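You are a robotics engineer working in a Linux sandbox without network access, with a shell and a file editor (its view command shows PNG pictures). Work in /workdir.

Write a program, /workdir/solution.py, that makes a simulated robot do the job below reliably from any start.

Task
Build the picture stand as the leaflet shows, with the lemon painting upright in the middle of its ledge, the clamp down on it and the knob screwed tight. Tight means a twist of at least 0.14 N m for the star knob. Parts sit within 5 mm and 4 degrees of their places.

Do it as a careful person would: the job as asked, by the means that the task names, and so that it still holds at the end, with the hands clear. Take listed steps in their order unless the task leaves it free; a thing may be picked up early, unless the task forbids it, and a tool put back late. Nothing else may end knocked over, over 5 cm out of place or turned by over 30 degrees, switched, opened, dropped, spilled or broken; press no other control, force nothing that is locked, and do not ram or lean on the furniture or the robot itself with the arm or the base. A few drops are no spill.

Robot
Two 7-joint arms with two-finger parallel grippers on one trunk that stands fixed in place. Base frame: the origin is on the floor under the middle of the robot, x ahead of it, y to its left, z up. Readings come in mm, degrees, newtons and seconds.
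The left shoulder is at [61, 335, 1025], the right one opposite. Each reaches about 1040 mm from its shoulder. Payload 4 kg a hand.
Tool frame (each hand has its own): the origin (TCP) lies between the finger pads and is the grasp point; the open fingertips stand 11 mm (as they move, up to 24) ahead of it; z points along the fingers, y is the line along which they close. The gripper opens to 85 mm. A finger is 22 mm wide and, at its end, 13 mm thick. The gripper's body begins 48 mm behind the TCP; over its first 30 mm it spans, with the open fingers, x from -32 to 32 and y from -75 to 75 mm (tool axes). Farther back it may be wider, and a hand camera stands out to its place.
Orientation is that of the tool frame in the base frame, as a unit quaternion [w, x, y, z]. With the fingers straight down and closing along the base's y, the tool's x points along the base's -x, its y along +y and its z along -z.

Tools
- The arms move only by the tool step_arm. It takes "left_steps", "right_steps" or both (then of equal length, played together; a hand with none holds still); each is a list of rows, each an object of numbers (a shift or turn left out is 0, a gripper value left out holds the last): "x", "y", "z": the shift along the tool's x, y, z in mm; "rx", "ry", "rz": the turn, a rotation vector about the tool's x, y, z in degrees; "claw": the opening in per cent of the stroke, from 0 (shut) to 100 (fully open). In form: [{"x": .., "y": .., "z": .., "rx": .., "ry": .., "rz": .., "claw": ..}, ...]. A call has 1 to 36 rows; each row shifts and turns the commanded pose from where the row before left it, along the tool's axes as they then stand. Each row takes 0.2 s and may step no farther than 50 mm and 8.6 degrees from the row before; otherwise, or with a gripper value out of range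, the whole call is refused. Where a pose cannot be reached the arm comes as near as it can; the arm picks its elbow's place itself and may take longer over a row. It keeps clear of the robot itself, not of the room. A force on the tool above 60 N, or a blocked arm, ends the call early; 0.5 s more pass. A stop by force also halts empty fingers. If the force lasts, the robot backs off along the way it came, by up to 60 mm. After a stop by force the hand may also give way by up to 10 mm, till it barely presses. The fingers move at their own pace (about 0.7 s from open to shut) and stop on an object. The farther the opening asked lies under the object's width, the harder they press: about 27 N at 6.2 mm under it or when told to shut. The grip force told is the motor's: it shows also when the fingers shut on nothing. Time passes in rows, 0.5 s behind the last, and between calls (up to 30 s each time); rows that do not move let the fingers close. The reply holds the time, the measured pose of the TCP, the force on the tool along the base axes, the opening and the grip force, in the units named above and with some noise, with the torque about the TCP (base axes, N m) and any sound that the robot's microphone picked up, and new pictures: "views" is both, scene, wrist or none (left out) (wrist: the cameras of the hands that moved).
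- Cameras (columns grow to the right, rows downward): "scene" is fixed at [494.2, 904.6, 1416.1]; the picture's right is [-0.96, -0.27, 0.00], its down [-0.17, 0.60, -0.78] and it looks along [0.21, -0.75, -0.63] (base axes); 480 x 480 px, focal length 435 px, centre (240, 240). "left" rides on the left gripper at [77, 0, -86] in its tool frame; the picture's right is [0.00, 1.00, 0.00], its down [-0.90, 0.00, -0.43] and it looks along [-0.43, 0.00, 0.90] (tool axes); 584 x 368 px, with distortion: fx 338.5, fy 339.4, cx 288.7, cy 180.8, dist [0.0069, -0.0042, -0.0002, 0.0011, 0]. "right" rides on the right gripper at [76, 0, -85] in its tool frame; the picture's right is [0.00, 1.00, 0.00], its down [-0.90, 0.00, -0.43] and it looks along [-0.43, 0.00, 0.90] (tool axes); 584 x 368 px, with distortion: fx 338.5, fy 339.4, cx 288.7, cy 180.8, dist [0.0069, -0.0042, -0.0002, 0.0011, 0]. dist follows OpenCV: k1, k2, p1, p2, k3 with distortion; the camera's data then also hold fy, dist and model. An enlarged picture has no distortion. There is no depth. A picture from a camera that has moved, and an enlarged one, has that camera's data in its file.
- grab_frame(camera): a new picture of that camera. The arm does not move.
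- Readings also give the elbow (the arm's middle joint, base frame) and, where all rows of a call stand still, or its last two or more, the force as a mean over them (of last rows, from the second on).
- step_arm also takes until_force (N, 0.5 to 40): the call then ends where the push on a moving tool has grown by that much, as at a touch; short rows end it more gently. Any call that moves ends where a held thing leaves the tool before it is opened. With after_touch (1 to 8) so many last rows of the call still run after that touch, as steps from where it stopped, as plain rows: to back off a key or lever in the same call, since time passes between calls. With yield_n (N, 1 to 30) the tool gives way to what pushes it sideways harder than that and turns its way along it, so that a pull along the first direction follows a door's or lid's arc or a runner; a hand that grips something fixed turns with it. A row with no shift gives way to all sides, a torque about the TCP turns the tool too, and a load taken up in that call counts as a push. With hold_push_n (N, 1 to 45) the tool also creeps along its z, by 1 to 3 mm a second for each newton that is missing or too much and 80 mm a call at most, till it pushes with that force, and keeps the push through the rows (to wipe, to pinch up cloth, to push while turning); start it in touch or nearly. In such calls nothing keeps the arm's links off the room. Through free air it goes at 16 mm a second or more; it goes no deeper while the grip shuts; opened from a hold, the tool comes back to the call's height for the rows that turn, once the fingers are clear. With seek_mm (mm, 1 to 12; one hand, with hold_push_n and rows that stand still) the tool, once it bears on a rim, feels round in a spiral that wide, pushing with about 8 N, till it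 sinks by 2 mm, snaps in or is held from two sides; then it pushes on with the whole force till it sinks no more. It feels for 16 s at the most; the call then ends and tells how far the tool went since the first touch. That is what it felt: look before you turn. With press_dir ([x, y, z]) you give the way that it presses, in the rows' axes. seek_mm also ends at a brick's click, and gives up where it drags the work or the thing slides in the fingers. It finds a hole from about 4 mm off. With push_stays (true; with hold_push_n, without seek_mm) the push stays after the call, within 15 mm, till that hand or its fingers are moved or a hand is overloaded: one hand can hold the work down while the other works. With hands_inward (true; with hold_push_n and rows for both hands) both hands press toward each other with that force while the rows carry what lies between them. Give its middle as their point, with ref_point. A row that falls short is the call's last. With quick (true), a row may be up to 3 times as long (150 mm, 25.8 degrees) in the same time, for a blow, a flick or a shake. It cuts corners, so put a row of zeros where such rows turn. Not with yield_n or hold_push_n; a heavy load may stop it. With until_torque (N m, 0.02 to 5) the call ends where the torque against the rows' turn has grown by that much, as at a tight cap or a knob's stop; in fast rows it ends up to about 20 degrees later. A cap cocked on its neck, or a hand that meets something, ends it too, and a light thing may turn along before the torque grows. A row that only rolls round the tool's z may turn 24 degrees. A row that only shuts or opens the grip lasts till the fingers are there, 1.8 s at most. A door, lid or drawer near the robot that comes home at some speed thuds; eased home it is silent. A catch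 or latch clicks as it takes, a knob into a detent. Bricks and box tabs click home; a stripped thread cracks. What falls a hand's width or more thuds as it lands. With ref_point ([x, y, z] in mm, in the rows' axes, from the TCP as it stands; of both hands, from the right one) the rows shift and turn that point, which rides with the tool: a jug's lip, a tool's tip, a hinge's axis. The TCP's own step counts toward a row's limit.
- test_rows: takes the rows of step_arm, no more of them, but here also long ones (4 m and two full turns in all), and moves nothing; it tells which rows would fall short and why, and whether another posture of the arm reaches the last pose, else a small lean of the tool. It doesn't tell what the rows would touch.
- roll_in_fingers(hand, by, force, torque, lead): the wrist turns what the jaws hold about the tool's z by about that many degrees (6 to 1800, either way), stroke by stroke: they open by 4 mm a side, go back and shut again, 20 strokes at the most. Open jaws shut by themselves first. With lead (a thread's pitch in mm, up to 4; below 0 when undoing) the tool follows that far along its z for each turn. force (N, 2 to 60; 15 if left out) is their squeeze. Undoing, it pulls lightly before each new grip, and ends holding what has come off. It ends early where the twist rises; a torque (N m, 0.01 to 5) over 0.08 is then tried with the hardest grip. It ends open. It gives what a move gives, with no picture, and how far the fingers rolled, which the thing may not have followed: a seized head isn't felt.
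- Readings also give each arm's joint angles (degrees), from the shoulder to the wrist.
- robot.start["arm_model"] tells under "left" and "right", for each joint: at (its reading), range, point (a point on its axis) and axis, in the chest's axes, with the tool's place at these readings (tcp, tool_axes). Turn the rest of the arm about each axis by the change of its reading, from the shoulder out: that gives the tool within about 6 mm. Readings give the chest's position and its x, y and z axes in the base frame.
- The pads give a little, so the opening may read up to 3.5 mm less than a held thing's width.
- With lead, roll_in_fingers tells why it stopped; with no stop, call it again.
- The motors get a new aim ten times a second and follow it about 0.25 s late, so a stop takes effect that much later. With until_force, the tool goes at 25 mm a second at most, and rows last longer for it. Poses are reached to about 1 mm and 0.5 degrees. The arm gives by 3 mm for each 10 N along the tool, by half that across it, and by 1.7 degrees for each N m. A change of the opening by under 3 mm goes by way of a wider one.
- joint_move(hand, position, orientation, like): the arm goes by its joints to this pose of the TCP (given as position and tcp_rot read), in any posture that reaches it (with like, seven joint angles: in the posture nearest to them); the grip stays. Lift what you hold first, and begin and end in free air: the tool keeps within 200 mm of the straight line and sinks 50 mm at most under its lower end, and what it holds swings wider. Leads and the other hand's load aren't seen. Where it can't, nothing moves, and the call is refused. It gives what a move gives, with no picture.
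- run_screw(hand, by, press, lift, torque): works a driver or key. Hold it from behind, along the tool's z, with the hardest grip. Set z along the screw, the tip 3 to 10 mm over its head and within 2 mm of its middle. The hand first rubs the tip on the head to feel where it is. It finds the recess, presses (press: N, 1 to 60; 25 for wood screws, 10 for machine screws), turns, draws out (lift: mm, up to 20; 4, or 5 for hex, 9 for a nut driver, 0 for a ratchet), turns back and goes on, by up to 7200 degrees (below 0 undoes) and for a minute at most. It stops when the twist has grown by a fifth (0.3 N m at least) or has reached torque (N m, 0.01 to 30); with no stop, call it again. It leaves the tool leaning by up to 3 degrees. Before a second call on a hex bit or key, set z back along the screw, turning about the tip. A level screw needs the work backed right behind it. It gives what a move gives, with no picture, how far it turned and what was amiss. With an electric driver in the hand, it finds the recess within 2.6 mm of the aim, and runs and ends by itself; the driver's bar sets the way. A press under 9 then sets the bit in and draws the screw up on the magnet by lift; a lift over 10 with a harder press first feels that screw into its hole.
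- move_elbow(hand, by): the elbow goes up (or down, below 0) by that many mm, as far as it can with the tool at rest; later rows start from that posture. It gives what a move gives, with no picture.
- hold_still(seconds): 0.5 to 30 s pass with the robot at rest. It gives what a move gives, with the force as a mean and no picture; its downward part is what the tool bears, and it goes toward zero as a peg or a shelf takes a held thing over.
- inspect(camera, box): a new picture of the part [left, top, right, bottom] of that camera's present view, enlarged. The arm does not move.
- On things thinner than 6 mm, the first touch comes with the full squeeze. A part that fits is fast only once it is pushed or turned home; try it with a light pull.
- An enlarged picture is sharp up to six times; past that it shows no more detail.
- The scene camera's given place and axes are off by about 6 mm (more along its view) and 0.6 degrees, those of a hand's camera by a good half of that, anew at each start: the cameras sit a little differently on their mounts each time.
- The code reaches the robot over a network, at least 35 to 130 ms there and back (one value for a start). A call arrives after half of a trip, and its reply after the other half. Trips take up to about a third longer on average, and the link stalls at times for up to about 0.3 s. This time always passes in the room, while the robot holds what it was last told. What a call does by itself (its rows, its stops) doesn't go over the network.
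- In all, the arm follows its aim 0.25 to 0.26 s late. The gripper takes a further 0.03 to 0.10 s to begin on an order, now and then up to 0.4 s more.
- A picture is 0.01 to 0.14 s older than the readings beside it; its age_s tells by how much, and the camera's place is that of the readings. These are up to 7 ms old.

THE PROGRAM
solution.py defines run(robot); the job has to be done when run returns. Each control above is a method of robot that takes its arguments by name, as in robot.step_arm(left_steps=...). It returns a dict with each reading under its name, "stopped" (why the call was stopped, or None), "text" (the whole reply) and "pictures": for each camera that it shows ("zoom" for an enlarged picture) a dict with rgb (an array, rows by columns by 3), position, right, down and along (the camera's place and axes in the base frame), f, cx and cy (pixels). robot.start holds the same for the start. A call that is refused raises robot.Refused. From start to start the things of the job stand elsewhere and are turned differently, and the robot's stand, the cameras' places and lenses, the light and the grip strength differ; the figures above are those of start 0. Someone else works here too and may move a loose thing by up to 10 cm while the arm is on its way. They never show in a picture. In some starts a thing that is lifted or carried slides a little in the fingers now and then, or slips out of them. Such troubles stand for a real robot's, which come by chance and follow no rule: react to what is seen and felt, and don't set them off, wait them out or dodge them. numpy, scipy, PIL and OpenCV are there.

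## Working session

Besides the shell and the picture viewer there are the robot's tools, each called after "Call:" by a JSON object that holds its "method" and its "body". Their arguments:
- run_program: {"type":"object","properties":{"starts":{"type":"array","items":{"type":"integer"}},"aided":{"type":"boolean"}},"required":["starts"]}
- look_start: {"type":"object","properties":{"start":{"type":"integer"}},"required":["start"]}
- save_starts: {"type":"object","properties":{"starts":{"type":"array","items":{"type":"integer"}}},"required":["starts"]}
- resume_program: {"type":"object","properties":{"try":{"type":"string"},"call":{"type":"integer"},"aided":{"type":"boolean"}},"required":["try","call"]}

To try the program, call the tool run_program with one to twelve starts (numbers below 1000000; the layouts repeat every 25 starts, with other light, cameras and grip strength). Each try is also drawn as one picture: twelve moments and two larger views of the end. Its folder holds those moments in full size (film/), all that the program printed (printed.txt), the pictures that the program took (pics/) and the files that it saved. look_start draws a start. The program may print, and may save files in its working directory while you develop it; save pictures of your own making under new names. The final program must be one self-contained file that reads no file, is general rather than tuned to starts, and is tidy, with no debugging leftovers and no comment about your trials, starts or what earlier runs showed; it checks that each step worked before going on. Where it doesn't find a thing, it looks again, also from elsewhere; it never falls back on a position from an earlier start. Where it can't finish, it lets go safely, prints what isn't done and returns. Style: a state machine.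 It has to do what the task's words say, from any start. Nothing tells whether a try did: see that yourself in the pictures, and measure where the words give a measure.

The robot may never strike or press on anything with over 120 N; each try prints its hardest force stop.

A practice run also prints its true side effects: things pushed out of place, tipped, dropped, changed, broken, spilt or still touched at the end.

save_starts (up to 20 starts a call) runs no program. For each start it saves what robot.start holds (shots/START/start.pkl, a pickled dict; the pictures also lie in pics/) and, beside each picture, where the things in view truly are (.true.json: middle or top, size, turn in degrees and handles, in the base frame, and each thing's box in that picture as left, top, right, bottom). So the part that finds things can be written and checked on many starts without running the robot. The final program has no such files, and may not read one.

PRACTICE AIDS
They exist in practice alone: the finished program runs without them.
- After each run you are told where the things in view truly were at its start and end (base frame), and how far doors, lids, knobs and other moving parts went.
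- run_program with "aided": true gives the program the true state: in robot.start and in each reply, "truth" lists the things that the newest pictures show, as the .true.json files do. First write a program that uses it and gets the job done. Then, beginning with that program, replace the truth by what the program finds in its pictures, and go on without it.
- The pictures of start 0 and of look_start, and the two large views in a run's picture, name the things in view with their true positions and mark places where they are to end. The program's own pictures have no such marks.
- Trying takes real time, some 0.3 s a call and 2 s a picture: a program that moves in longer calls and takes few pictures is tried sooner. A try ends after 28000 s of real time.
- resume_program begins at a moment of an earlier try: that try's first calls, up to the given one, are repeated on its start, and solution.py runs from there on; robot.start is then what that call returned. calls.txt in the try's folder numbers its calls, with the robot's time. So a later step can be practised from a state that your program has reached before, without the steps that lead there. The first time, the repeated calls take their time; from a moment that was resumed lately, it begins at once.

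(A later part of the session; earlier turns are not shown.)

Call:
{"method": "run_program", "body": {"starts": [39,43,44,47,48,49,50,51,53,54,55,56]}}

```text
start 39: the program ran to its end; ended at 1548 s after 639 calls; force stops 0; side effects: none; picture: runs/034_start39/film.png
truly, at the start (base frame, mm): stand base middle [707.0, 147.0, 766.0], turned 103.0 degrees; long mast middle [650.0, 342.0, 747.0], turned -91.0 degrees; side post middle [738.0, 408.0, 748.0], turned -88.0 degrees; side post middle [647.0, 476.0, 748.0], turned -98.0 degrees; canvas ledge middle [565.0, -179.0, 758.0], turned 61.0 degrees; top rail middle [604.0, 621.0, 749.0], turned 114.0 degrees; lemon painting middle [819.0, -170.0, 826.0], turned -82.0 degrees; canvas clamp middle [719.0, -110.0, 769.0], turned -45.0 degrees; star knob middle [714.0, -284.0, 761.0], turned 113.0 degrees; knob block middle [695.0, -195.0, 749.0], turned -90.0 degrees; painting rest middle [819.0, -170.0, 751.0], turned -82.0 degrees
truly, at the end (base frame, mm): stand base middle [619.0, 95.0, 766.0], turned -83.0 degrees; long mast middle [623.0, 95.0, 900.0], turned -83.0 degrees; side post middle [601.0, 183.0, 847.0], turned -83.0 degrees; side post middle [621.0, 4.0, 847.0], turned -83.0 degrees; canvas ledge middle [588.0, 91.0, 806.0], turned -83.0 degrees; top rail middle [630.0, 97.0, 926.0], turned -83.0 degrees; lemon painting middle [596.0, 92.0, 881.0], turned -83.0 degrees; canvas clamp middle [628.0, 96.0, 980.0], turned -85.0 degrees; star knob middle [616.0, 95.0, 996.0], turned 98.0 degrees
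The left hand is to lay the base
The left hand is to fit the mast
The left hand is to fit the right post
The left hand is to fit the left post
Trouble: the left arm was stopped on its way: stopped (left hand): the held thing left the tool; the commanded pose is now the measured one
The left hand is to fit the left post
The left hand is to lay the ledge
The left hand is to fit the ledge
Trouble: the ledge is no longer where it was
The left hand is to fit the ledge
Trouble: the ledge has slid in the fingers
The left hand is to fit the rail
The right hand is to draw the painting
The right hand is to fit the painting
Trouble: the fingers stand at 0 mm on the painting
Trouble: the left arm was stopped on its way: stopped (right hand): the held thing left the tool; the commanded pose is now the measured one
The right hand is to draw the painting
The right hand is to fit the painting
The right hand is to fit the clamp
The right hand is to fit the knob
The stand is built and the knob is tight

start 43: the program ran to its end; ended at 1290 s after 506 calls; force stops 0; side effects: none; picture: runs/034_start43/film.png
truly, at the start (base frame, mm): stand base middle [623.0, 83.0, 766.0], turned -89.0 degrees; long mast middle [705.0, 284.0, 747.0], turned -87.0 degrees; side post middle [609.0, 357.0, 748.0], turned -90.0 degrees; side post middle [747.0, 420.0, 748.0], turned -84.0 degrees; canvas ledge middle [579.0, -226.0, 758.0], turned -85.0 degrees; top rail middle [673.0, 573.0, 749.0], turned -168.0 degrees; lemon painting middle [824.0, -161.0, 826.0], turned -75.0 degrees; canvas clamp middle [789.0, 84.0, 769.0], turned -34.0 degrees; star knob middle [672.0, -128.0, 761.0], turned -55.0 degrees; knob block middle [695.0, -245.0, 749.0], turned -90.0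 degrees
truly, at the end (base frame, mm): stand base middle [623.0, 83.0, 766.0], turned -89.0 degrees; long mast middle [627.0, 82.0, 900.0], turned -89.0 degrees; side post middle [612.0, 172.0, 847.0], turned -89.0 degrees; side post middle [616.0, -8.0, 847.0], turned -89.0 degrees; canvas ledge middle [591.0, 82.0, 806.0], turned -89.0 degrees; top rail middle [633.0, 82.0, 926.0], turned 91.0 degrees; lemon painting middle [599.0, 83.0, 881.0], turned -89.0 degrees; canvas clamp middle [631.0, 81.0, 980.0], turned -89.0 degrees; star knob middle [620.0, 81.0, 996.0], turned -106.0 degrees
The left hand is to fit the mast
The left hand is to fit the right post
The left hand is to fit the left post
Trouble: the left arm was stopped on its way: stopped (left hand): the held thing left the tool; the commanded pose is now the measured one
The right hand is to fit the left post
The left hand is to fit the ledge
The left hand is to fit the rail
The left hand is to fit the painting
The right hand is to lay the clamp
The right hand is to fit the clamp
The right hand is to fit the knob
The stand is built and the knob is tight

start 44: the program ran to its end; ended at 1247 s after 548 calls; force stops 0; side effects: none; picture: runs/034_start44/film.png
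truly, at the start (base frame, mm): stand base middle [644.0, 9.0, 766.0], turned -92.0 degrees; long mast middle [714.0, 195.0, 747.0], turned -87.0 degrees; side post middle [623.0, 253.0, 748.0], turned -95.0 degrees; side post middle [629.0, 305.0, 748.0], turned -87.0 degrees; canvas ledge middle [552.0, -301.0, 758.0], turned -91.0 degrees; top rail middle [733.0, 443.0, 749.0], turned -112.0 degrees; lemon painting middle [882.0, -276.0, 826.0], turned -79.0 degrees; canvas clamp middle [777.0, -219.0, 769.0], turned 111.0 degrees; star knob middle [663.0, -221.0, 761.0], turned -14.0 degrees; knob block middle [695.0, -345.0, 749.0], turned -90.0 degrees
truly, at the end (base frame, mm): stand base middle [625.0, -1.0, 766.0], turned -83.0 degrees; long mast middle [629.0, -3.0, 900.0], turned -83.0 degrees; side post middle [628.0, -92.0, 847.0], turned -83.0 degrees; side post middle [606.0, 86.0, 847.0], turned -83.0 degrees; canvas ledge middle [594.0, -5.0, 806.0], turned -83.0 degrees; top rail middle [636.0, -2.0, 926.0], turned 97.0 degrees; lemon painting middle [602.0, -4.0, 881.0], turned -83.0 degrees; canvas clamp middle [634.0, -3.0, 980.0], turned -83.0 degrees; star knob middle [622.0, -5.0, 996.0], turned 89.0 degrees
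The left hand is to lay the base
The left hand is to fit the mast
The left hand is to fit the right post
The left hand is to fit the left post
The left hand is to fit the ledge
The left hand is to fit the rail
Trouble: the left arm was stopped on its way: stopped (left hand): the held thing left the tool; the commanded pose is now the measured one
The left hand is to fit the rail
The right hand is to draw the painting
The right hand is to fit the painting
The right hand is to fit the clamp
Trouble: the clamp has slid in the fingers
The right hand is to fit the knob
The right hand is to push the rest
The stand is built and the knob is tight

start 47: the program ran to its end; ended at 1284 s after 520 calls; force stops 0; side effects: none; picture: runs/034_start47/film.png
truly, at the start (base frame, mm): stand base middle [631.0, 65.0, 766.0], turned -91.0 degrees; long mast middle [669.0, 236.0, 747.0], turned -92.0 degrees; side post middle [622.0, 281.0, 748.0], turned -91.0 degrees; side post middle [740.0, 360.0, 748.0], turned -85.0 degrees; canvas ledge middle [546.0, -277.0, 758.0], turned 109.0 degrees; top rail middle [681.0, 534.0, 749.0], turned 78.0 degrees; lemon painting middle [894.0, -118.0, 826.0], turned -59.0 degrees; canvas clamp middle [670.0, -154.0, 769.0], turned 42.0 degrees; star knob middle [719.0, -381.0, 761.0], turned -58.0 degrees; knob block middle [695.0, -295.0, 749.0], turned -90.0 degrees
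truly, at the end (base frame, mm): stand base middle [624.0, 46.0, 766.0], turned -83.0 degrees; long mast middle [629.0, 44.0, 900.0], turned -83.0 degrees; side post middle [627.0, -45.0, 847.0], turned -83.0 degrees; side post middle [606.0, 133.0, 847.0], turned -83.0 degrees; canvas ledge middle [593.0, 42.0, 806.0], turned -83.0 degrees; top rail middle [635.0, 45.0, 926.0], turned -83.0 degrees; lemon painting middle [601.0, 42.0, 881.0], turned -83.0 degrees; canvas clamp middle [633.0, 44.0, 980.0], turned -83.0 degrees; star knob middle [622.0, 42.0, 996.0], turned 84.0 degrees
The left hand is to lay the base
The left hand is to fit the mast
The left hand is to fit the right post
The left hand is to fit the left post
The right hand is to lay the ledge
Trouble: the ledge is no longer where it was
The right hand is to lay the ledge
The left hand is to fit the ledge
The left hand is to fit the rail
The left hand is to fit the painting
The right hand is to fit the clamp
The right hand is to fit the knob
The stand is built and the knob is tight

start 48: the program ran to its end; ended at 1271 s after 528 calls; force stops 0; side effects: none; picture: runs/034_start48/film.png
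truly, at the start (base frame, mm): stand base middle [635.0, -1.0, 766.0], turned -95.0 degrees; long mast middle [664.0, 193.0, 747.0], turned -94.0 degrees; side post middle [636.0, 243.0, 748.0], turned -90.0 degrees; side post middle [665.0, 301.0, 748.0], turned -103.0 degrees; canvas ledge middle [563.0, -324.0, 758.0], turned 57.0 degrees; top rail middle [623.0, 444.0, 749.0], turned 153.0 degrees; lemon painting middle [882.0, -235.0, 826.0], turned -70.0 degrees; canvas clamp middle [833.0, -42.0, 769.0], turned 178.0 degrees; star knob middle [764.0, -279.0, 761.0], turned 115.0 degrees
truly, at the end (base frame, mm): stand base middle [635.0, -1.0, 766.0], turned -95.0 degrees; long mast middle [639.0, -4.0, 900.0], turned -96.0 degrees; side post middle [618.0, -91.0, 847.0], turned -96.0 degrees; side post middle [635.0, 88.0, 847.0], turned -96.0 degrees; canvas ledge middle [604.0, 1.0, 806.0], turned -96.0 degrees; top rail middle [645.0, -5.0, 926.0], turned 85.0 degrees; lemon painting middle [612.0, 1.0, 881.0], turned -95.0 degrees; canvas clamp middle [643.0, -6.0, 980.0], turned -95.0 degrees; star knob middle [632.0, -5.0, 996.0], turned 64.0 degrees
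The right hand is to lay the clamp
The left hand is to fit the mast
The left hand is to fit the right post
The left hand is to fit the left post
The right hand is to lay the ledge
The left hand is to fit the ledge
The left hand is to fit the rail
The right hand is to draw the painting
The left hand is to fit the painting
The right hand is to fit the clamp
The right hand is to fit the knob
The stand is built and the knob is tight

start 49: the program ran to its end; ended at 1544 s after 682 calls; force stops 0; side effects: none; picture: runs/034_start49/film.png
truly, at the start (base frame, mm): stand base middle [660.0, 52.0, 766.0], turned -84.0 degrees; long mast middle [680.0, 235.0, 747.0], turned -90.0 degrees; side post middle [612.0, 296.0, 748.0], turned -98.0 degrees; side post middle [646.0, 347.0, 748.0], turned -90.0 degrees; canvas ledge middle [558.0, -270.0, 758.0], turned 89.0 degrees; top rail middle [622.0, 431.0, 749.0], turned 158.0 degrees; lemon painting middle [855.0, -193.0, 826.0], turned -85.0 degrees; canvas clamp middle [690.0, -150.0, 769.0], turned -159.0 degrees; star knob middle [769.0, -196.0, 761.0], turned -31.0 degrees; knob block middle [695.0, -295.0, 749.0], turned -90.0 degrees
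truly, at the end (base frame, mm): stand base middle [660.0, 54.0, 766.0], turned -84.0 degrees; long mast middle [664.0, 52.0, 900.0], turned -85.0 degrees; side post middle [643.0, 142.0, 847.0], turned -85.0 degrees; side post middle [660.0, -38.0, 847.0], turned 95.0 degrees; canvas ledge middle [629.0, 50.0, 806.0], turned -84.0 degrees; top rail middle [670.0, 52.0, 926.0], turned 96.0 degrees; lemon painting middle [637.0, 50.0, 881.0], turned -84.0 degrees; canvas clamp middle [668.0, 52.0, 980.0], turned -84.0 degrees; star knob middle [657.0, 51.0, 996.0], turned -39.0 degrees; knob block middle [693.0, -294.0, 749.0], turned -90.0 degrees
The left hand is to fit the mast
Trouble: the base is not where it was
The left hand is to lay the base
The left hand is to fit the mast
Trouble: the right arm was stopped on its way: stopped (left hand): the held thing left the tool; the commanded pose is now the measured one
The left hand is to fit the mast
The left hand is to fit the right post
Trouble: the left arm was stopped on its way: stopped (left hand): the held thing left the tool; the commanded pose is now the measured one
The left hand is to fit the right post
The left hand is to fit the left post
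The right hand is to lay the ledge
The right hand is to fit the ledge
The left hand is to fit the rail
Trouble: the rail did not come up
The left hand is to fit the rail
The right hand is to draw the painting
The right hand is to fit the painting
The right hand is to fit the clamp
The right hand is to lay the knob
The right hand is to fit the knob
The stand is built and the knob is tight

start 50: the program ran to its end; ended at 1159 s after 513 calls; force stops 0; side effects: none; picture: runs/034_start50/film.png
truly, at the start (base frame, mm): stand base middle [713.0, 56.0, 766.0], turned -11.0 degrees; long mast middle [672.0, 231.0, 747.0], turned -92.0 degrees; side post middle [661.0, 292.0, 748.0], turned -95.0 degrees; side post middle [606.0, 347.0, 748.0], turned -92.0 degrees; canvas ledge middle [595.0, -270.0, 758.0], turned -88.0 degrees; top rail middle [642.0, 502.0, 749.0], turned -27.0 degrees; lemon painting middle [870.0, -208.0, 826.0], turned -115.0 degrees; canvas clamp middle [712.0, -145.0, 769.0], turned 10.0 degrees; star knob middle [601.0, -101.0, 761.0], turned 94.0 degrees
truly, at the end (base frame, mm): stand base middle [644.0, 96.0, 766.0], turned -87.0 degrees; long mast middle [648.0, 96.0, 900.0], turned -87.0 degrees; side post middle [641.0, 5.0, 847.0], turned -87.0 degrees; side post middle [631.0, 185.0, 847.0], turned -87.0 degrees; canvas ledge middle [613.0, 94.0, 806.0], turned -87.0 degrees; top rail middle [654.0, 96.0, 926.0], turned -87.0 degrees; lemon painting middle [839.0, -222.0, 826.0], turned -128.0 degrees; canvas clamp middle [712.0, -145.0, 769.0], turned 10.0 degrees; star knob middle [601.0, -101.0, 761.0], turned 94.0 degrees; knob block middle [695.0, -295.0, 749.0], turned -90.0 degrees
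The left hand is to lay the mast
Trouble: the mast is no longer where it was
The left hand is to lay the mast
The left hand is to lay the base
The left hand is to fit the mast
The left hand is to fit the right post
The left hand is to fit the left post
The left hand is to fit the ledge
Trouble: the ledge did not come up
The left hand is to fit the ledge
The left hand is to fit the rail
The right hand is to draw the painting
The right hand is to fit the painting
Trouble: the painting has slid in the fingers
Trouble: the base is not where it was
Cannot find the clamp and the knob and the block
Not done: fitting the painting, fitting the clamp, fitting the knob, tightening the knob

start 51: the program ran to its end; ended at 1153 s after 502 calls; force stops 0; side effects: none; picture: runs/034_start51/film.png
truly, at the start (base frame, mm): stand base middle [690.0, 91.0, 766.0], turned -26.0 degrees; long mast middle [695.0, 286.0, 747.0], turned -85.0 degrees; side post middle [640.0, 341.0, 748.0], turned -88.0 degrees; side post middle [637.0, 435.0, 748.0], turned -101.0 degrees; canvas ledge middle [596.0, -228.0, 758.0], turned -84.0 degrees; top rail middle [638.0, 534.0, 749.0], turned -4.0 degrees; lemon painting middle [829.0, -185.0, 826.0], turned -87.0 degrees; canvas clamp middle [695.0, -134.0, 769.0], turned -34.0 degrees; star knob middle [713.0, -346.0, 761.0], turned 102.0 degrees; knob block middle [695.0, -245.0, 749.0], turned -90.0 degrees
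truly, at the end (base frame, mm): stand base middle [625.0, 67.0, 766.0], turned -83.0 degrees; long mast middle [629.0, 67.0, 900.0], turned -83.0 degrees; side post middle [628.0, -24.0, 847.0], turned -83.0 degrees; side post middle [606.0, 155.0, 847.0], turned -83.0 degrees; canvas ledge middle [594.0, 63.0, 806.0], turned -83.0 degrees; top rail middle [636.0, 68.0, 926.0], turned -83.0 degrees; lemon painting middle [602.0, 64.0, 881.0], turned -83.0 degrees; canvas clamp middle [634.0, 68.0, 980.0], turned -84.0 degrees; star knob middle [622.0, 67.0, 996.0], turned 99.0 degrees
The left hand is to lay the base
The left hand is to fit the mast
The left hand is to fit the right post
The left hand is to fit the left post
The left hand is to fit the ledge
The left hand is to fit the rail
The right hand is to draw the painting
The right hand is to fit the painting
The right hand is to fit the clamp
The right hand is to fit the knob
The stand is built and the knob is tight

start 53: the program ran to its end; ended at 1500 s after 636 calls; force stops 0; side effects: none; picture: runs/034_start53/film.png
truly, at the start (base frame, mm): stand base middle [693.0, -74.0, 766.0], turned -167.0 degrees; long mast middle [702.0, 117.0, 747.0], turned -82.0 degrees; side post middle [660.0, 188.0, 748.0], turned -96.0 degrees; side post middle [662.0, 245.0, 748.0], turned -97.0 degrees; canvas ledge middle [607.0, -433.0, 758.0], turned 99.0 degrees; top rail middle [808.0, 357.0, 749.0], turned 154.0 degrees; lemon painting middle [952.0, -272.0, 826.0], turned -85.0 degrees; canvas clamp middle [724.0, -273.0, 769.0], turned -95.0 degrees; star knob middle [575.0, -243.0, 761.0], turned -48.0 degrees; knob block middle [745.0, -395.0, 749.0], turned -90.0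 degrees
truly, at the end (base frame, mm): stand base middle [645.0, -6.0, 766.0], turned -87.0 degrees; long mast middle [649.0, -7.0, 900.0], turned -87.0 degrees; side post middle [632.0, 83.0, 847.0], turned -87.0 degrees; side post middle [642.0, -97.0, 847.0], turned -87.0 degrees; canvas ledge middle [614.0, -8.0, 806.0], turned -87.0 degrees; top rail middle [656.0, -7.0, 926.0], turned 93.0 degrees; lemon painting middle [622.0, -8.0, 881.0], turned -87.0 degrees; canvas clamp middle [654.0, -8.0, 980.0], turned -87.0 degrees; star knob middle [642.0, -9.0, 996.0], turned -98.0 degrees
The left hand is to lay the mast
The right hand is to lay the base
The left hand is to fit the mast
The left hand is to fit the right post
The left hand is to fit the left post
The right hand is to lay the ledge
The right hand is to fit the ledge
The left hand is to fit the rail
The right hand is to draw the painting
Trouble: the painting is no longer where it was
The right hand is to draw the painting
The right hand is to fit the painting
Trouble: the painting did not come up
The right hand is to draw the painting
The right hand is to fit the painting
Trouble: the painting is not seen at its place
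The right hand is to fit the clamp
The right hand is to fit the knob
The right hand is to push the rest
The stand is built and the knob is tight

start 54: the program ran to its end; ended at 1283 s after 584 calls; force stops 0; side effects: none; picture: runs/034_start54/film.png
truly, at the start (base frame, mm): stand base middle [636.0, 96.0, 766.0], turned -99.0 degrees; long mast middle [649.0, 295.0, 747.0], turned -93.0 degrees; side post middle [592.0, 350.0, 748.0], turned -94.0 degrees; side post middle [638.0, 396.0, 748.0], turned -91.0 degrees; canvas ledge middle [581.0, -263.0, 758.0], turned -94.0 degrees; top rail middle [680.0, 544.0, 749.0], turned -71.0 degrees; lemon painting middle [880.0, -168.0, 826.0], turned -92.0 degrees; canvas clamp middle [708.0, -125.0, 769.0], turned -50.0 degrees; star knob middle [621.0, -104.0, 761.0], turned 137.0 degrees; knob block middle [695.0, -245.0, 749.0], turned -90.0 degrees
truly, at the end (base frame, mm): stand base middle [625.0, 95.0, 766.0], turned -83.0 degrees; long mast middle [629.0, 96.0, 900.0], turned 97.0 degrees; side post middle [628.0, 5.0, 847.0], turned -83.0 degrees; side post middle [605.0, 184.0, 847.0], turned -83.0 degrees; canvas ledge middle [594.0, 91.0, 806.0], turned -83.0 degrees; top rail middle [635.0, 97.0, 926.0], turned -83.0 degrees; lemon painting middle [602.0, 92.0, 881.0], turned -83.0 degrees; canvas clamp middle [633.0, 97.0, 980.0], turned -84.0 degrees; star knob middle [622.0, 96.0, 996.0], turned 99.0 degrees
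The left hand is to lay the base
The left hand is to fit the mast
Trouble: the left arm was stopped on its way: stopped (left hand): the held thing left the tool; the commanded pose is now the measured one
The left hand is to fit the mast
The left hand is to fit the right post
Trouble: the right post did not come up
The left hand is to fit the right post
Trouble: the right post is no longer where it was
The left hand is to fit the right post
The left hand is to fit the left post
The left hand is to fit the ledge
The left hand is to fit the rail
The right hand is to draw the painting
The left hand is to fit the painting
The right hand is to fit the clamp
The right hand is to fit the knob
The stand is built and the knob is tight

start 55: the program ran to its end; ended at 1411 s after 551 calls; force stops 0; side effects: none; picture: runs/034_start55/film.png
truly, at the start (base frame, mm): stand base middle [657.0, 0.0, 766.0], turned -90.0 degrees; long mast middle [676.0, 203.0, 747.0], turned -90.0 degrees; side post middle [670.0, 248.0, 748.0], turned -89.0 degrees; side post middle [663.0, 293.0, 748.0], turned -90.0 degrees; canvas ledge middle [575.0, -283.0, 758.0], turned 91.0 degrees; top rail middle [712.0, 391.0, 749.0], turned -154.0 degrees; lemon painting middle [907.0, -229.0, 826.0], turned -57.0 degrees; canvas clamp middle [822.0, -14.0, 769.0], turned -82.0 degrees; star knob middle [523.0, -64.0, 761.0], turned 6.0 degrees; knob block middle [695.0, -345.0, 749.0], turned -90.0 degrees
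truly, at the end (base frame, mm): stand base middle [658.0, 0.0, 766.0], turned -90.0 degrees; long mast middle [662.0, 0.0, 900.0], turned -90.0 degrees; side post middle [649.0, 90.0, 847.0], turned -90.0 degrees; side post middle [649.0, -90.0, 847.0], turned -90.0 degrees; canvas ledge middle [626.0, 0.0, 806.0], turned -90.0 degrees; top rail middle [668.0, 1.0, 926.0], turned -90.0 degrees; lemon painting middle [634.0, 1.0, 881.0], turned -90.0 degrees; canvas clamp middle [666.0, 0.0, 980.0], turned -90.0 degrees; star knob middle [655.0, 0.0, 996.0], turned -88.0 degrees
The left hand is to fit the mast
Trouble: the mast did not come up
The left hand is to fit the mast
The left hand is to fit the right post
The left hand is to fit the left post
The right hand is to lay the ledge
The right hand is to fit the ledge
The right hand is to fit the rail
The right hand is to draw the painting
The left hand is to fit the painting
The left hand is to lay the clamp
The left hand is to fit the clamp
The left hand is to fit the knob
The stand is built and the knob is tight

start 56: the program ran to its end; ended at 1222 s after 530 calls; force stops 0; side effects: none; picture: runs/034_start56/film.png
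truly, at the start (base frame, mm): stand base middle [738.0, 118.0, 766.0], turned 0.0 degrees; long mast middle [711.0, 275.0, 747.0], turned -97.0 degrees; side post middle [670.0, 354.0, 748.0], turned -87.0 degrees; side post middle [703.0, 394.0, 748.0], turned -90.0 degrees; canvas ledge middle [627.0, -272.0, 758.0], turned -97.0 degrees; top rail middle [708.0, 488.0, 749.0], turned -24.0 degrees; lemon painting middle [897.0, -216.0, 826.0], turned -78.0 degrees; canvas clamp middle [743.0, -130.0, 769.0], turned -153.0 degrees; star knob middle [723.0, -349.0, 761.0], turned 115.0 degrees; knob block middle [745.0, -245.0, 749.0], turned -90.0 degrees
truly, at the end (base frame, mm): stand base middle [626.0, 63.0, 766.0], turned -83.0 degrees; long mast middle [630.0, 63.0, 900.0], turned -83.0 degrees; side post middle [606.0, 151.0, 847.0], turned -83.0 degrees; side post middle [629.0, -27.0, 847.0], turned -83.0 degrees; canvas ledge middle [595.0, 59.0, 806.0], turned -83.0 degrees; top rail middle [636.0, 64.0, 926.0], turned -83.0 degrees; lemon painting middle [603.0, 60.0, 881.0], turned -83.0 degrees; canvas clamp middle [634.0, 63.0, 980.0], turned -82.0 degrees; star knob middle [623.0, 62.0, 996.0], turned 102.0 degrees
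The left hand is to lay the base
The left hand is to fit the mast
The left hand is to fit the right post
Trouble: the right post is no longer where it was
The left hand is to fit the right post
The left hand is to fit the left post
The left hand is to fit the ledge
The left hand is to fit the rail
The right hand is to draw the painting
The left hand is to fit the painting
The right hand is to fit the clamp
The right hand is to fit the knob
The stand is built and the knob is tight
```

```bash
cd /workdir; ls runs/034_start50 runs/034_start50/film; ls runs/034_start50/pics | wc -l; cat runs/034_start50/printed.txt; tail -80 runs/034_start50/calls.txt | cut -c1-220
```

```text
runs/034_start50:
calls.txt
film
film.png
pics
printed.txt
solution.py

runs/034_start50/film:
00_0s.png
01_28s.png
02_112s.png
03_157s.png
04_204s.png
05_255s.png
06_368s.png
07_462s.png
08_580s.png
09_718s.png
10_991s.png
11_1159s.png
308
The left hand is to lay the mast
Trouble: the mast is no longer where it was
The left hand is to lay the mast
The left hand is to lay the base
The left hand is to fit the mast
The left hand is to fit the right post
The left hand is to fit the left post
The left hand is to fit the ledge
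Trouble: the ledge did not come up
The left hand is to fit the ledge
The left hand is to fit the rail
The right hand is to draw the painting
The right hand is to fit the painting
Trouble: the painting has slid in the fingers
Trouble: the base is not where it was
Cannot find the clamp and the knob and the block
Not done: fitting the painting, fitting the clamp, fitting the knob, tightening the knob
434 933.2 s grab_frame
435 936.3 s joint_move
436 937.6 s joint_move
437 940.1 s joint_move
438 941.5 s hold_still
439 941.5 s grab_frame
440 941.7 s grab_frame
441 941.8 s inspect
442 944.9 s hold_still
443 946.4 s joint_move
444 947.8 s hold_still
445 947.9 s grab_frame
446 949.8 s hold_still
447 954.6 s joint_move
448 956.0 s hold_still
449 956.1 s grab_frame
450 959.0 s joint_move
451 960.4 s hold_still
452 960.4 s grab_frame
453 963.8 s joint_move
454 967.1 s joint_move
455 968.5 s hold_still
456 968.6 s grab_frame
457 975.6 s joint_move
458 979.4 s joint_move
459 982.5 s joint_move
460 983.9 s hold_still
461 983.9 s grab_frame
462 990.9 s joint_move
463 992.3 s hold_still
464 992.3 s grab_frame
465 995.1 s joint_move
466 996.4 s hold_still
467 996.5 s grab_frame
468 998.4 s joint_move
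469 999.7 s hold_still
470 999.8 s grab_frame
471 1003.6 s joint_move
472 1004.9 s hold_still
473 1005.0 s grab_frame
474 1046.8 s joint_move
475 1048.2 s hold_still
476 1048.3 s grab_frame
477 1050.2 s joint_move
478 1051.6 s hold_still
479 1051.7 s grab_frame
480 1054.0 s joint_move
481 1055.4 s hold_still
482 1055.4 s grab_frame
483 1061.5 s joint_move
484 1062.8 s hold_still
485 1063.0 s grab_frame
486 1066.3 s joint_move
487 1067.7 s hold_still
488 1067.7 s grab_frame
489 1090.8 s joint_move
490 1092.2 s hold_still
491 1092.3 s grab_frame
492 1097.1 s joint_move
493 1098.5 s hold_still
494 1098.6 s grab_frame
495 1104.9 s joint_move
496 1106.3 s hold_still
497 1106.4 s grab_frame
498 1108.7 s joint_move
499 1110.1 s hold_still
500 1110.1 s grab_frame
501 1112.4 s joint_move
502 1113.8 s hold_still
503 1113.9 s grab_frame
504 1132.6 s hold_still
505 1135.6 s joint_move
506 1137.6 s joint_move
507 1140.5 s joint_move
508 1146.5 s step_arm
509 1147.5 s step_arm
510 1149.7 s step_arm
511 1151.8 s step_arm
512 1154.7 s joint_move
513 1159.0 s joint_move
```

View /workdir/runs/034_start50/film.png

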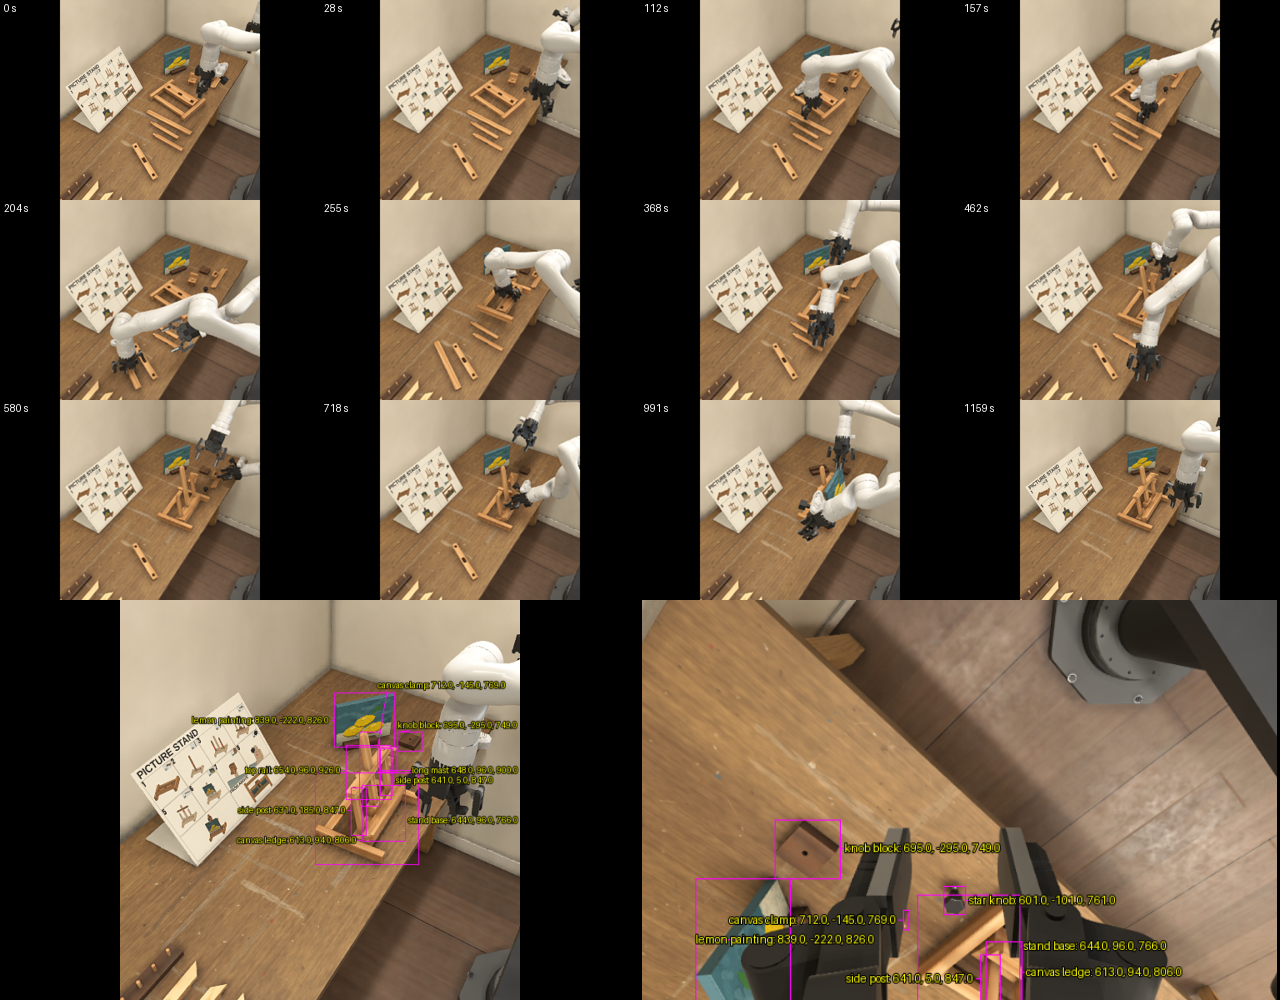

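```bash
cd /workdir; cat dev/o_main.py
```

```text
# -------------------------------------------------------- the state machine

PATIENCE = 16
MOVES_PER_PART = 9


class Builder:
    """Each state does one step of the job, checks it and returns the next state."""

    def __init__(self, robot):
        self.cell = Cell(robot)
        self.parts = self.cell.parts
        self.eyes, self.planner = Eyes(self.cell), Planner(self.cell)
        self.hands = Hands(self.cell, self.eyes)
        self.site = self.plan = None
        self.awkward, self.doubted, self.troubles = [], [], []
        self.tight, self.moves = False, Counter()

    def work(self, state):
        while state:
            dev_state(self, state)  # DEV
            try:
                state = state()
            except Exception as trouble:
                print(f"Trouble: {trouble}")
                dev_trouble(trouble)  # DEV
                self.troubles.append(trouble)
                state = self.recover if len(self.troubles) < PATIENCE else self.give_up

    def next_part(self):
        return next((self.parts[name] for name in ORDER if not self.parts[name].fitted), None)

    def base_is_astray(self):
        """Whether the base, with nothing in it yet, stands away from its site."""
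        return not self.parts["mast"].fitted and not close_to(self.parts["base"].pose, self.site, 10.0, 4.0)

    def adopt(self, plan):
        """Takes up a plan, unless there is none or its part has been moved too often."""
        if plan is None or self.moves[plan.part.name] >= MOVES_PER_PART:
            return False
        self.plan = plan
        self.moves[plan.part.name] += 1
        print(f"The {plan.arm.name} hand is to {plan.purpose} the {plan.part.name}")
        return True

    def survey(self):
        pictures = self.eyes.survey(float(bool(self.troubles)))
        self.eyes.learn_room(pictures)
        self.eyes.find(pictures)
        return self.search

    def search(self):
        """Looks for what is missing: on the stand, round where it was, then all over the table."""
        eyes, room, base, part = self.eyes, self.cell.room, self.parts["base"], self.next_part()
        room.clutter = max(room.clutter, 60.0 * bool(eyes.missing()))
        if part in eyes.missing() and part.upset and part.name in SETTLING and base.pose is not None:
            if part.last_seen is not None and np.linalg.norm((part.last_seen - base.pose[:3, 3])[:2]) < 130.0:
                eyes.find_on_stand(part, eyes.look_at_stand())
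        for part in eyes.missing():
            if part.pose is None and part.last_seen is not None:
                pictures = eyes.look_about(part.last_seen)
                eyes.review(pictures)
                eyes.find(pictures, part.last_seen)
        for variety in (0.5, 1.0, 1.0):
            if eyes.missing():
                pictures = eyes.survey(variety)
                eyes.review(pictures)
                for part in eyes.missing():
                    part.upset = True
                eyes.find(pictures)
        if any(part.name != "block" for part in eyes.missing()):
            print("Cannot find the " + " and the ".join(part.name for part in eyes.missing()))
            return self.give_up
        room.clutter = 0.0
        if self.plan and self.plan.arm.load:
            return self.choose_way
        return self.choose_site if self.site is None else self.choose_move

    def choose_site(self):
        self.site, self.awkward = self.planner.choose_site()
        return self.choose_move

    def choose_move(self):
        base, planner, part = self.parts["base"], self.planner, self.next_part()
        if part is None:
            if not self.tight:
                return self.tighten
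            return self.finish if close_to(self.cell.drawn, np.eye(4), 45.0, 27.5) else self.push_back
        if part.stuck:
            plan = planner.fitting_on(part)
        elif self.awkward:
            plan = planner.relay(self.awkward[-1], self.site)
            if plan is None:
                self.awkward.pop()
                return self.choose_move
        elif self.base_is_astray():
            if gap(base.shape.boxes.at(self.site[None]), planner.standing(base))[0] < 3.0:
                self.site = None
                raise Trouble("the place for the stand is not free")
            plan = planner.setting_base(self.site)
        else:
            plan = planner.fitting(part, part.pose) or planner.relay(part, base.pose)
        if not self.adopt(plan):
            return self.look_again
        if part.stuck:
            return self.take_again
        return {"draw": self.draw_near, "rake": self.rake}.get(plan.purpose, self.take)

    def look_again(self):
        """With no way to go on: measures the part anew, once, in case it isn't quite where it was thought to be."""
        part = self.next_part()
        print(f"No way to go on with the {part.name}")
        if part in self.doubted:
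            return self.give_up
        self.doubted.append(part)
        self.cell.lose(part)
        return self.search

    def draw_near(self):
        self.hands.draw_near(self.plan)
        return self.choose_move

    def rake(self):
        self.plan.part.shunned.append(self.plan.grasp)
        self.hands.rake(self.plan)
        return self.search

    def take(self):
        self.hands.take(self.plan)
        return self.carry

    def take_again(self):
        self.hands.take_again(self.plan)
        return self.insert

    def choose_way(self):
        plan = self.plan
        if plan.fits and self.base_is_astray():
            plan.purpose, plan.way = "lay", way_down(plan.take_path[2] @ inv(plan.grasp))
        ways = self.planner.ways_in(plan.part) if plan.fits else self.planner.ways_down(plan, self.site)
        return self.carry if self.planner.onward(plan, ways) else self.put_back

    def carry(self):
        self.hands.bring(self.plan)
        if not self.plan.fits:
            return self.set_down
        return self.start_thread if self.plan.part.name == "knob" else self.insert

    def set_down(self):
        if over_the_block(self.plan.part, self.plan.way[-1], self.parts["block"]):
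            self.hands.set_in_block(self.plan)
        else:
            self.hands.set_down(self.plan)
        if self.plan.part in self.awkward:
            self.awkward.remove(self.plan.part)
        return self.search

    def put_back(self):
        self.hands.put_back(self.plan)
        return self.search

    def insert(self):
        self.hands.insert(self.plan)
        return self.let_go

    def let_go(self):
        self.plan.part.fitted = True
        try:
            self.hands.let_go(self.plan)
        except Trouble as trouble:
            print(f"Trouble: {trouble}")
            self.hands.back_out(self.plan)
        return self.check_seat

    def check_seat(self):
        self.hands.check_seat(self.plan.part)
        return self.choose_move

    def start_thread(self):
        self.hands.start_thread(self.plan)
        self.hands.leave_in_thread(self.plan)
        return self.tighten

    def tighten(self):
        self.hands.tighten(self.plan)
        self.tight = True
        return self.choose_move

    def push_back(self):
        if not self.adopt(self.planner.pushing_back(self.parts["rest"])):
            print("Not done: the painting's rest is not back at its place")
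            return self.finish
        self.hands.push_back(self.plan)
        return self.choose_move

    def recover(self):
        if self.cell.arms[0].table_colour is None:
            return self.survey
        trouble, plan = self.troubles[-1], self.plan
        if plan:
            plan.part.shunned.append(plan.grasp)
            self.hands.back_out(plan)
        if isinstance(trouble, Moved):
            self.cell.lose(trouble.part)
        if plan and plan.arm.load and isinstance(trouble, BadHold):
            return self.put_back
        return self.search

    def finish(self):
        """Looks the stand over once more and takes the hands clear."""
        bodies = self.eyes.measure(self.eyes.look_at_stand())
        amiss = [part.name for part in (self.parts["painting"], self.parts["clamp"]) if bodies[part].seen > 150.0
                 and not (bodies[part].support > 0.3 and self.eyes.in_place(part, part.pose))]
        for arm in self.cell.arms:
            self.cell.park(arm)
        print("Not seen at its place: " + ", ".join(amiss) if amiss else "The stand is built and the knob is tight")
        return None

    def give_up(self):
        """Lays down what is held, takes the hands clear and tells what is left to do."""
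        plan, steps = self.plan, []
        if plan:
            steps = [partial(self.hands.back_out, plan), lambda: plan.arm.load and self.hands.put_back(plan)]
        for step in steps + [partial(self.cell.park, arm) for arm in self.cell.arms]:
            try:
                step()
            except Exception as trouble:
                print(f"Trouble: {trouble}")
        left = [f"fitting the {name}" for name in ORDER if not self.parts[name].fitted]
        print("Not done: " + ", ".join(left + ["tightening the knob"] * (not self.tight) or ["the last check"]))
        return None
```

```bash
cd /workdir; sed -n 385,436p runs/034_start50/calls.txt | cut -c1-100 | paste - - - ; ls runs/034_start50/pics | grep png | tail -40 | paste - - - - -
```

```text
385 847.3 s hold_still	386 847.4 s grab_frame	387 847.5 s grab_frame
388 847.6 s inspect	389 850.5 s step_arm	390 852.6 s step_arm
391 854.0 s step_arm	392 855.4 s hold_still	393 855.5 s grab_frame
394 855.6 s grab_frame	395 868.4 s joint_move	396 871.2 s joint_move
397 874.0 s joint_move	398 878.9 s joint_move	399 879.9 s step_arm
400 880.0 s grab_frame	401 882.5 s step_arm	402 882.5 s grab_frame
403 885.3 s step_arm	404 885.3 s grab_frame	405 887.0 s step_arm
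406 888.0 s step_arm	407 889.4 s step_arm	408 890.4 s step_arm
409 891.6 s step_arm	410 892.8 s step_arm	411 897.1 s step_arm
412 898.1 s step_arm	413 899.1 s step_arm	414 900.1 s step_arm
415 900.9 s step_arm	416 901.9 s step_arm	417 905.7 s step_arm
418 907.0 s hold_still	419 907.1 s grab_frame	420 909.2 s joint_move
421 910.4 s step_arm	422 910.4 s grab_frame	423 913.3 s step_arm
424 913.4 s grab_frame	425 916.3 s step_arm	426 916.4 s grab_frame
427 917.3 s step_arm	428 918.4 s step_arm	429 920.8 s step_arm
430 922.4 s step_arm	431 925.7 s joint_move	432 931.7 s joint_move
433 933.1 s hold_still	434 933.2 s grab_frame	435 936.3 s joint_move
436 937.6 s joint_move		
415_left.png	416_right.png	417_zoom.png	421_right.png	422_zoom.png
429_left.png	430_right.png	431_zoom.png	436_left.png	437_right.png
443_right.png	445_right.png	447_right.png	463_right.png	466_right.png
468_right.png	470_right.png	478_left.png	484_right.png	485_left.png
486_zoom.png	490_left.png	494_left.png	497_left.png	501_left.png
506_left.png	510_left.png	513_left.png	516_left.png	519_left.png
523_left.png	526_left.png	529_left.png	532_left.png	535_left.png
538_left.png	541_left.png	545_left.png	548_left.png	551_left.png
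```

```bash
cd /workdir; cat dev/m_eyes.py
```

```text
# ------------------------------------------------------ watching the work

FOUND = 0.38
FINDING_ORDER = ("base", "painting", "ledge", "mast", "rail", "right post", "left post", "clamp", "knob", "block")
UNSURE = (3.0, 3.0, 5.0, 2.0, 2.0, 2.0)

# How a fitted part settles in its play: the pivot's height, the shift back, the lean and the spread of all that.
SETTLING = {"mast": (14.0, 0.0, -1.05, (0.2, 0.1, 0.4, 0.3, 0.3, 0.4)),
            "right post": (14.0, 0.0, -0.95, (0.2, 0.1, 0.4, 0.15, 0.2, 0.4)),
            "left post": (14.0, 0.0, -0.95, (0.2, 0.1, 0.4, 0.15, 0.2, 0.4)),
            "ledge": (0.0, 0.2, 0.0, (0.4, 0.3, 0.2, 0.3, 0.15, 0.6)),
            "rail": (0.0, 2.5, -0.4, (0.8, 0.5, 0.4, 0.4, 0.2, 0.3)),
            "painting": (0.0, -0.5, -1.8, (1.5, 1.0, 0.3, 0.5, 0.15, 0.6)),
            "clamp": (0.0, 3.2, -1.2, (1.2, 0.8, 0.6, 0.3, 0.3, 0.4))}


def in_fingers(part, tool):
    """The freedom of a held part: it slides and turns between the pads, and hardly otherwise."""
    about_x, _, about_z = 0.3 * telling(part.shape, part.hold)
    return Freedom(tool, (4.0, 0.12, 4.0, about_x, 4.0, about_z))


def settled(part, base):
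    """The likely pose of a part in the stand, and its freedom there."""
    height, back, lean, spread = SETTLING[part.name]
    pivot = base @ BEAM @ part.seat @ shift(0.0, back, height) @ turn(EX, lean)
    return pivot @ shift(z=-height), Freedom(pivot, spread)


def unsettled(part, pose):
    """The pose and the freedom of a part that is only thought to be at that pose."""
    return pose, Freedom(pose, np.r_[np.ones(3), telling(part.shape) ** 0.75] * UNSURE)


class Eyes:
    """Finds the parts and measures where they are."""

    def __init__(self, cell):
        self.cell, self.parts, self.room = cell, cell.parts, cell.room

    def free_arms(self):
        return [arm for arm in self.cell.arms if not arm.load]

    def survey(self, variety=0.0):
        pictures = []
        for arm in self.free_arms()[::-1]:
            self.cell.park(self.cell.rig.other(arm))
            pictures += self.cell.survey(arm, variety)
        return pictures

    def learn_room(self, pictures):
        self.room.table = calibrate(self.cell.arms, pictures)
        for arm in self.cell.arms:
            arm.table_colour = table_colour([p for p in pictures if p.arm is arm], self.room.table)
        survey_room(self.room, pictures)

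    def missing(self):
        return [self.parts[name] for name in FINDING_ORDER if self.parts[name].pose is None]

    def find(self, pictures, centre=None):
        """Looks in the pictures for the missing parts, on the whole table or round the centre."""
        low, high = np.array([self.room.front - 10.0, self.room.wall]), np.array([1100.0, self.room.wall + 1260.0])
        if centre is not None:
            centre = np.clip(centre[:2], low, high)
            low, high = np.maximum(low, centre - 260.0), np.minimum(high, centre + 260.0)
        grid, overheads = Grid(low[0], high[0], low[1], high[1], 2.5), {}
        adrift = self.stand() if self.parts["base"].pose is None else []
        hiders = self.cell.things(*adrift)
        if self.parts["knob"].pose is None and self.parts["block"].pose is not None:
            self.find_in_block(pictures)
        for part in self.missing():
            if part.material not in overheads:
                overheads[part.material] = Overhead(pictures, grid, part.material, hiders)
            quality, pose = locate(part, pictures, overheads[part.material], part.rests[:None if part.upset else 1],
                                   self.cell.things(*adrift), self.room.table)
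            if part.upset and centre is not None and quality < 0.75:
                tumbled = locate_tumbled(part, pictures, centre, self.cell.known(*adrift), self.cell.rng)
                quality, pose = tumbled if tumbled[0] > quality + 0.04 else (quality, pose)
            if quality > FOUND:
                dev_found(self, part, pose, pictures)  # DEV
                self.place(part, pose)

    def place(self, part, pose):
        """Notes where a part was found, and so where the things that go with it are."""
        part.pose = pose
        if in_its_rest(part, pose) and self.parts["rest"].pose is None:
            self.cell.note_rest(rest_under(pose))
        knob, block = self.parts["knob"], self.parts["block"]
        if part in (knob, block) and knob.pose is not None and over_the_block(knob, knob.pose, block):
            knob.pose = block.pose @ IN_BLOCK @ turn(EZ, heading(inv(block.pose) @ knob.pose))
        if part.name == "base":
            for member in self.stand()[1:]:
                member.pose = pose @ BEAM @ member.seat

    def find_on_stand(self, part, pictures):
        """Looks along the part's way to its seat for it; notes it as fitted or as stuck on the way."""
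        self.measure(pictures, veils=[part.shape.boxes.at(self.parts["base"].pose @ BEAM @ part.seat)])
        seat, things, bodies = settled(part, self.parts["base"].pose)[0], self.cell.things(part), []
        for height in np.arange(0.0, part.entry - 2.0, 9.0):
            body = Body(part.shape, *unsettled(part, seat @ shift(z=height)))
            fit_bodies([body], pictures, things, 6.0)
            bodies.append(body)
        body = max(bodies, key=lambda body: body.support + body.weakest)
        dev_confirm(self, part, body, pictures)  # DEV
        if borne_out(body) and body.support + body.weakest > 0.85:
            part.pose, part.fitted = body.pose, self.in_place(part, body.pose)
            part.stuck = not part.fitted

    def find_in_block(self, pictures):
        """Looks whether the knob stands in its block."""
        knob, block = self.parts["knob"], self.parts["block"]
        body = max((refit(knob, block.pose @ IN_BLOCK @ turn(EZ, yaw), pictures, self.cell.things(knob))
                    for yaw in (0.0, 20.0, 40.0)), key=lambda body: body.support)
        dev_confirm(self, knob, body, pictures)  # DEV
        if borne_out(body) and over_the_block(knob, body.pose, block):
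            self.place(knob, body.pose)

    def in_place(self, part, pose):
        """Whether a part at that pose sits where it belongs in the stand."""
        off = inv(self.parts["base"].pose @ BEAM @ part.seat) @ pose
        return off[2, 3] < 3.0 and abs(off[0, 3]) < 4.2 and close_to(off, np.eye(4), 6.5, 4.0)

    def look_at_stand(self):
        """Pictures of the whole stand from two sides."""
        beam, pictures = self.parts["base"].pose @ BEAM, []
        points = apply(beam, list(itertools.product((-110.0, 110.0), (-45.0,), (10.0, 130.0, 250.0))))
        for arm in self.free_arms():
            side = rot(EZ, -35.0 if arm.name == "left" else 35.0) @ beam[:3, 1]
            if self.watch(arm, points, lambda direction: 1.0 - direction @ side):
                pictures.append(self.cell.picture(arm))
        return pictures

    def look_about(self, centre):
        """Pictures of a place on the table from above and from two sides."""
        arm = min(self.free_arms(), key=lambda arm: np.linalg.norm(arm.kin.shoulder - centre))
        self.cell.park(self.cell.rig.other(arm))
        target, pictures = np.r_[centre[:2], self.room.table], []
        for azimuth, elevation in ((0.0, 80.0), (50.0, 62.0), (-50.0, 62.0)):
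            offsets = list(itertools.product((0.0, 70.0, 140.0), (0.0, -20.0, 20.0), (0.0, -10.0, -20.0, -30.0)))
            poses = [views(target, 400.0 + d, azimuth + a, elevation + e, np.arange(0.0, 360.0, 45.0))
                     for d, a, e in offsets]
            costs = np.repeat(np.abs(offsets) @ (0.3, 1.0, 2.0), 8)
            if self.cell.go_to_any(arm, np.concatenate(poses), costs):
                pictures.append(self.cell.picture(arm))
        return pictures

    def confirm(self, part, pictures, enough=25.0):
        """Refits a part that lies on the table; false if enough of it should show but it isn't there."""
        body = refit(part, part.pose, pictures, self.cell.things(part))
        dev_confirm(self, part, body, pictures)  # DEV
        if borne_out(body):
            part.pose = body.pose
        return borne_out(body) or body.seen < enough

    def review(self, pictures):
        """Notes which of the loose parts in view are no longer at their places."""
        for part in self.parts.values():
            loose = part.pose is not None and part.hold is None and not (part.fitted or part.stuck)
            if loose and part.name in FINDING_ORDER and not self.confirm(part, pictures, 4.0 * part.shape.size):
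                self.cell.lose(part)

    def stand(self):
        return [self.parts["base"]] + [self.parts[name] for name in ORDER if self.parts[name].fitted]

    def measure(self, pictures, arm=None, fresh=(), holder=None, veils=()):
        """Refits the stand, or else a holder, and what the arm holds; returns each part's body.

        Fresh parts were just let go, and veils are solids that may hide some of it.
        """
        base, *members = group = [holder] if holder else self.stand()
        slide = on_table(base.shape, base.pose)
        bodies = {base: Body(base.shape, base.pose, slide)}
        for part in members:
            known = part.name in SETTLING and part not in fresh
            pose, play = settled(part, base.pose) if known else unsettled(part, part.pose)
            bodies[part] = Body(part.shape, pose, slide, play)
        if arm:
            tool = next((p.tool for p in pictures if p.arm is arm), arm.pose)
            bodies[arm.load] = Body(arm.load.shape, tool @ self.rough_hold(arm, tool, pictures),
                                    in_fingers(arm.load, tool))
        fit_bodies(list(bodies.values()), pictures, Boxes.join([self.cell.things(*bodies), *veils]), 5.0)
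        dev_measure(self, bodies, pictures, arm)  # DEV
        if sum(bodies[part].seen * (bodies[part].support - 0.35) for part in group) < 20.0:
            raise Moved(base)
        for part in group:
            part.pose = bodies[part].pose
        if arm:
            if not borne_out(bodies[arm.load]):
                raise BadHold(f"cannot make out how the {arm.load.name} sits in the fingers")
            arm.load.hold = inv(tool) @ bodies[arm.load].pose
        return bodies

    def rough_hold(self, arm, tool, pictures):
        """How the held part sits in the fingers, even if it has slid far."""
        part, things, best = arm.load, self.cell.things(), None
        slides = sorted(itertools.product((0.0, -10.0, 10.0), (0.0, -10.0, 10.0), (0, -7, 7, -14, 14, -24, 24)),
                        key=np.linalg.norm)
        for x, z, angle in slides:
            body = Body(part.shape, tool @ shift(x, 0.0, z) @ turn(EY, angle) @ part.hold, in_fingers(part, tool))
            fit_bodies([body], pictures, things, 8.0)
            if best is None or body.support + body.weakest > best.support + best.weakest + 0.05:
                best = body
            if borne_out(best) and best.support + best.weakest > 1.1:
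                break
        return inv(tool) @ best.pose

    def watch(self, arm, points, skew, keep_clear=None):
        """Takes the arm's camera to where it sees the points; skew tells from 0 to 1 how bad a line of sight is."""
        middle = (points.min(0) + points.max(0)) / 2
        size = np.linalg.norm(points - middle, axis=1).max()
        hiders = Boxes.join([self.cell.things()] + ([] if keep_clear is None else [keep_clear]))
        up = (self.parts["base"].pose @ BEAM)[:3, 2]
        rolls, poses, costs = np.arange(0.0, 360.0, 45.0), [], []
        for azimuth, elevation in itertools.product(np.arange(-180.0, 180.0, 15.0), (10.0, 25.0, 40.0, 55.0, 70.0)):
            direction = rot(EZ, azimuth) @ rot(EY, elevation) @ EX
            covered = hidden(middle - 330.0 * direction, points - 4.0 * direction, hiders, 1.0).mean()
            cost = 200.0 * covered + 130.0 * skew(direction) + 120.0 * max(0.0, 0.45 + direction @ up)
            for distance in (260.0, 340.0, 430.0):
                poses.append(views(middle, distance, azimuth, elevation, rolls))
                costs.append(np.full(len(rolls), cost + 0.1 * distance + 300.0 * max(0.0, size / distance - 0.45)))
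        return self.cell.go_to_any(arm, np.concatenate(poses), np.concatenate(costs), keep_clear)
```

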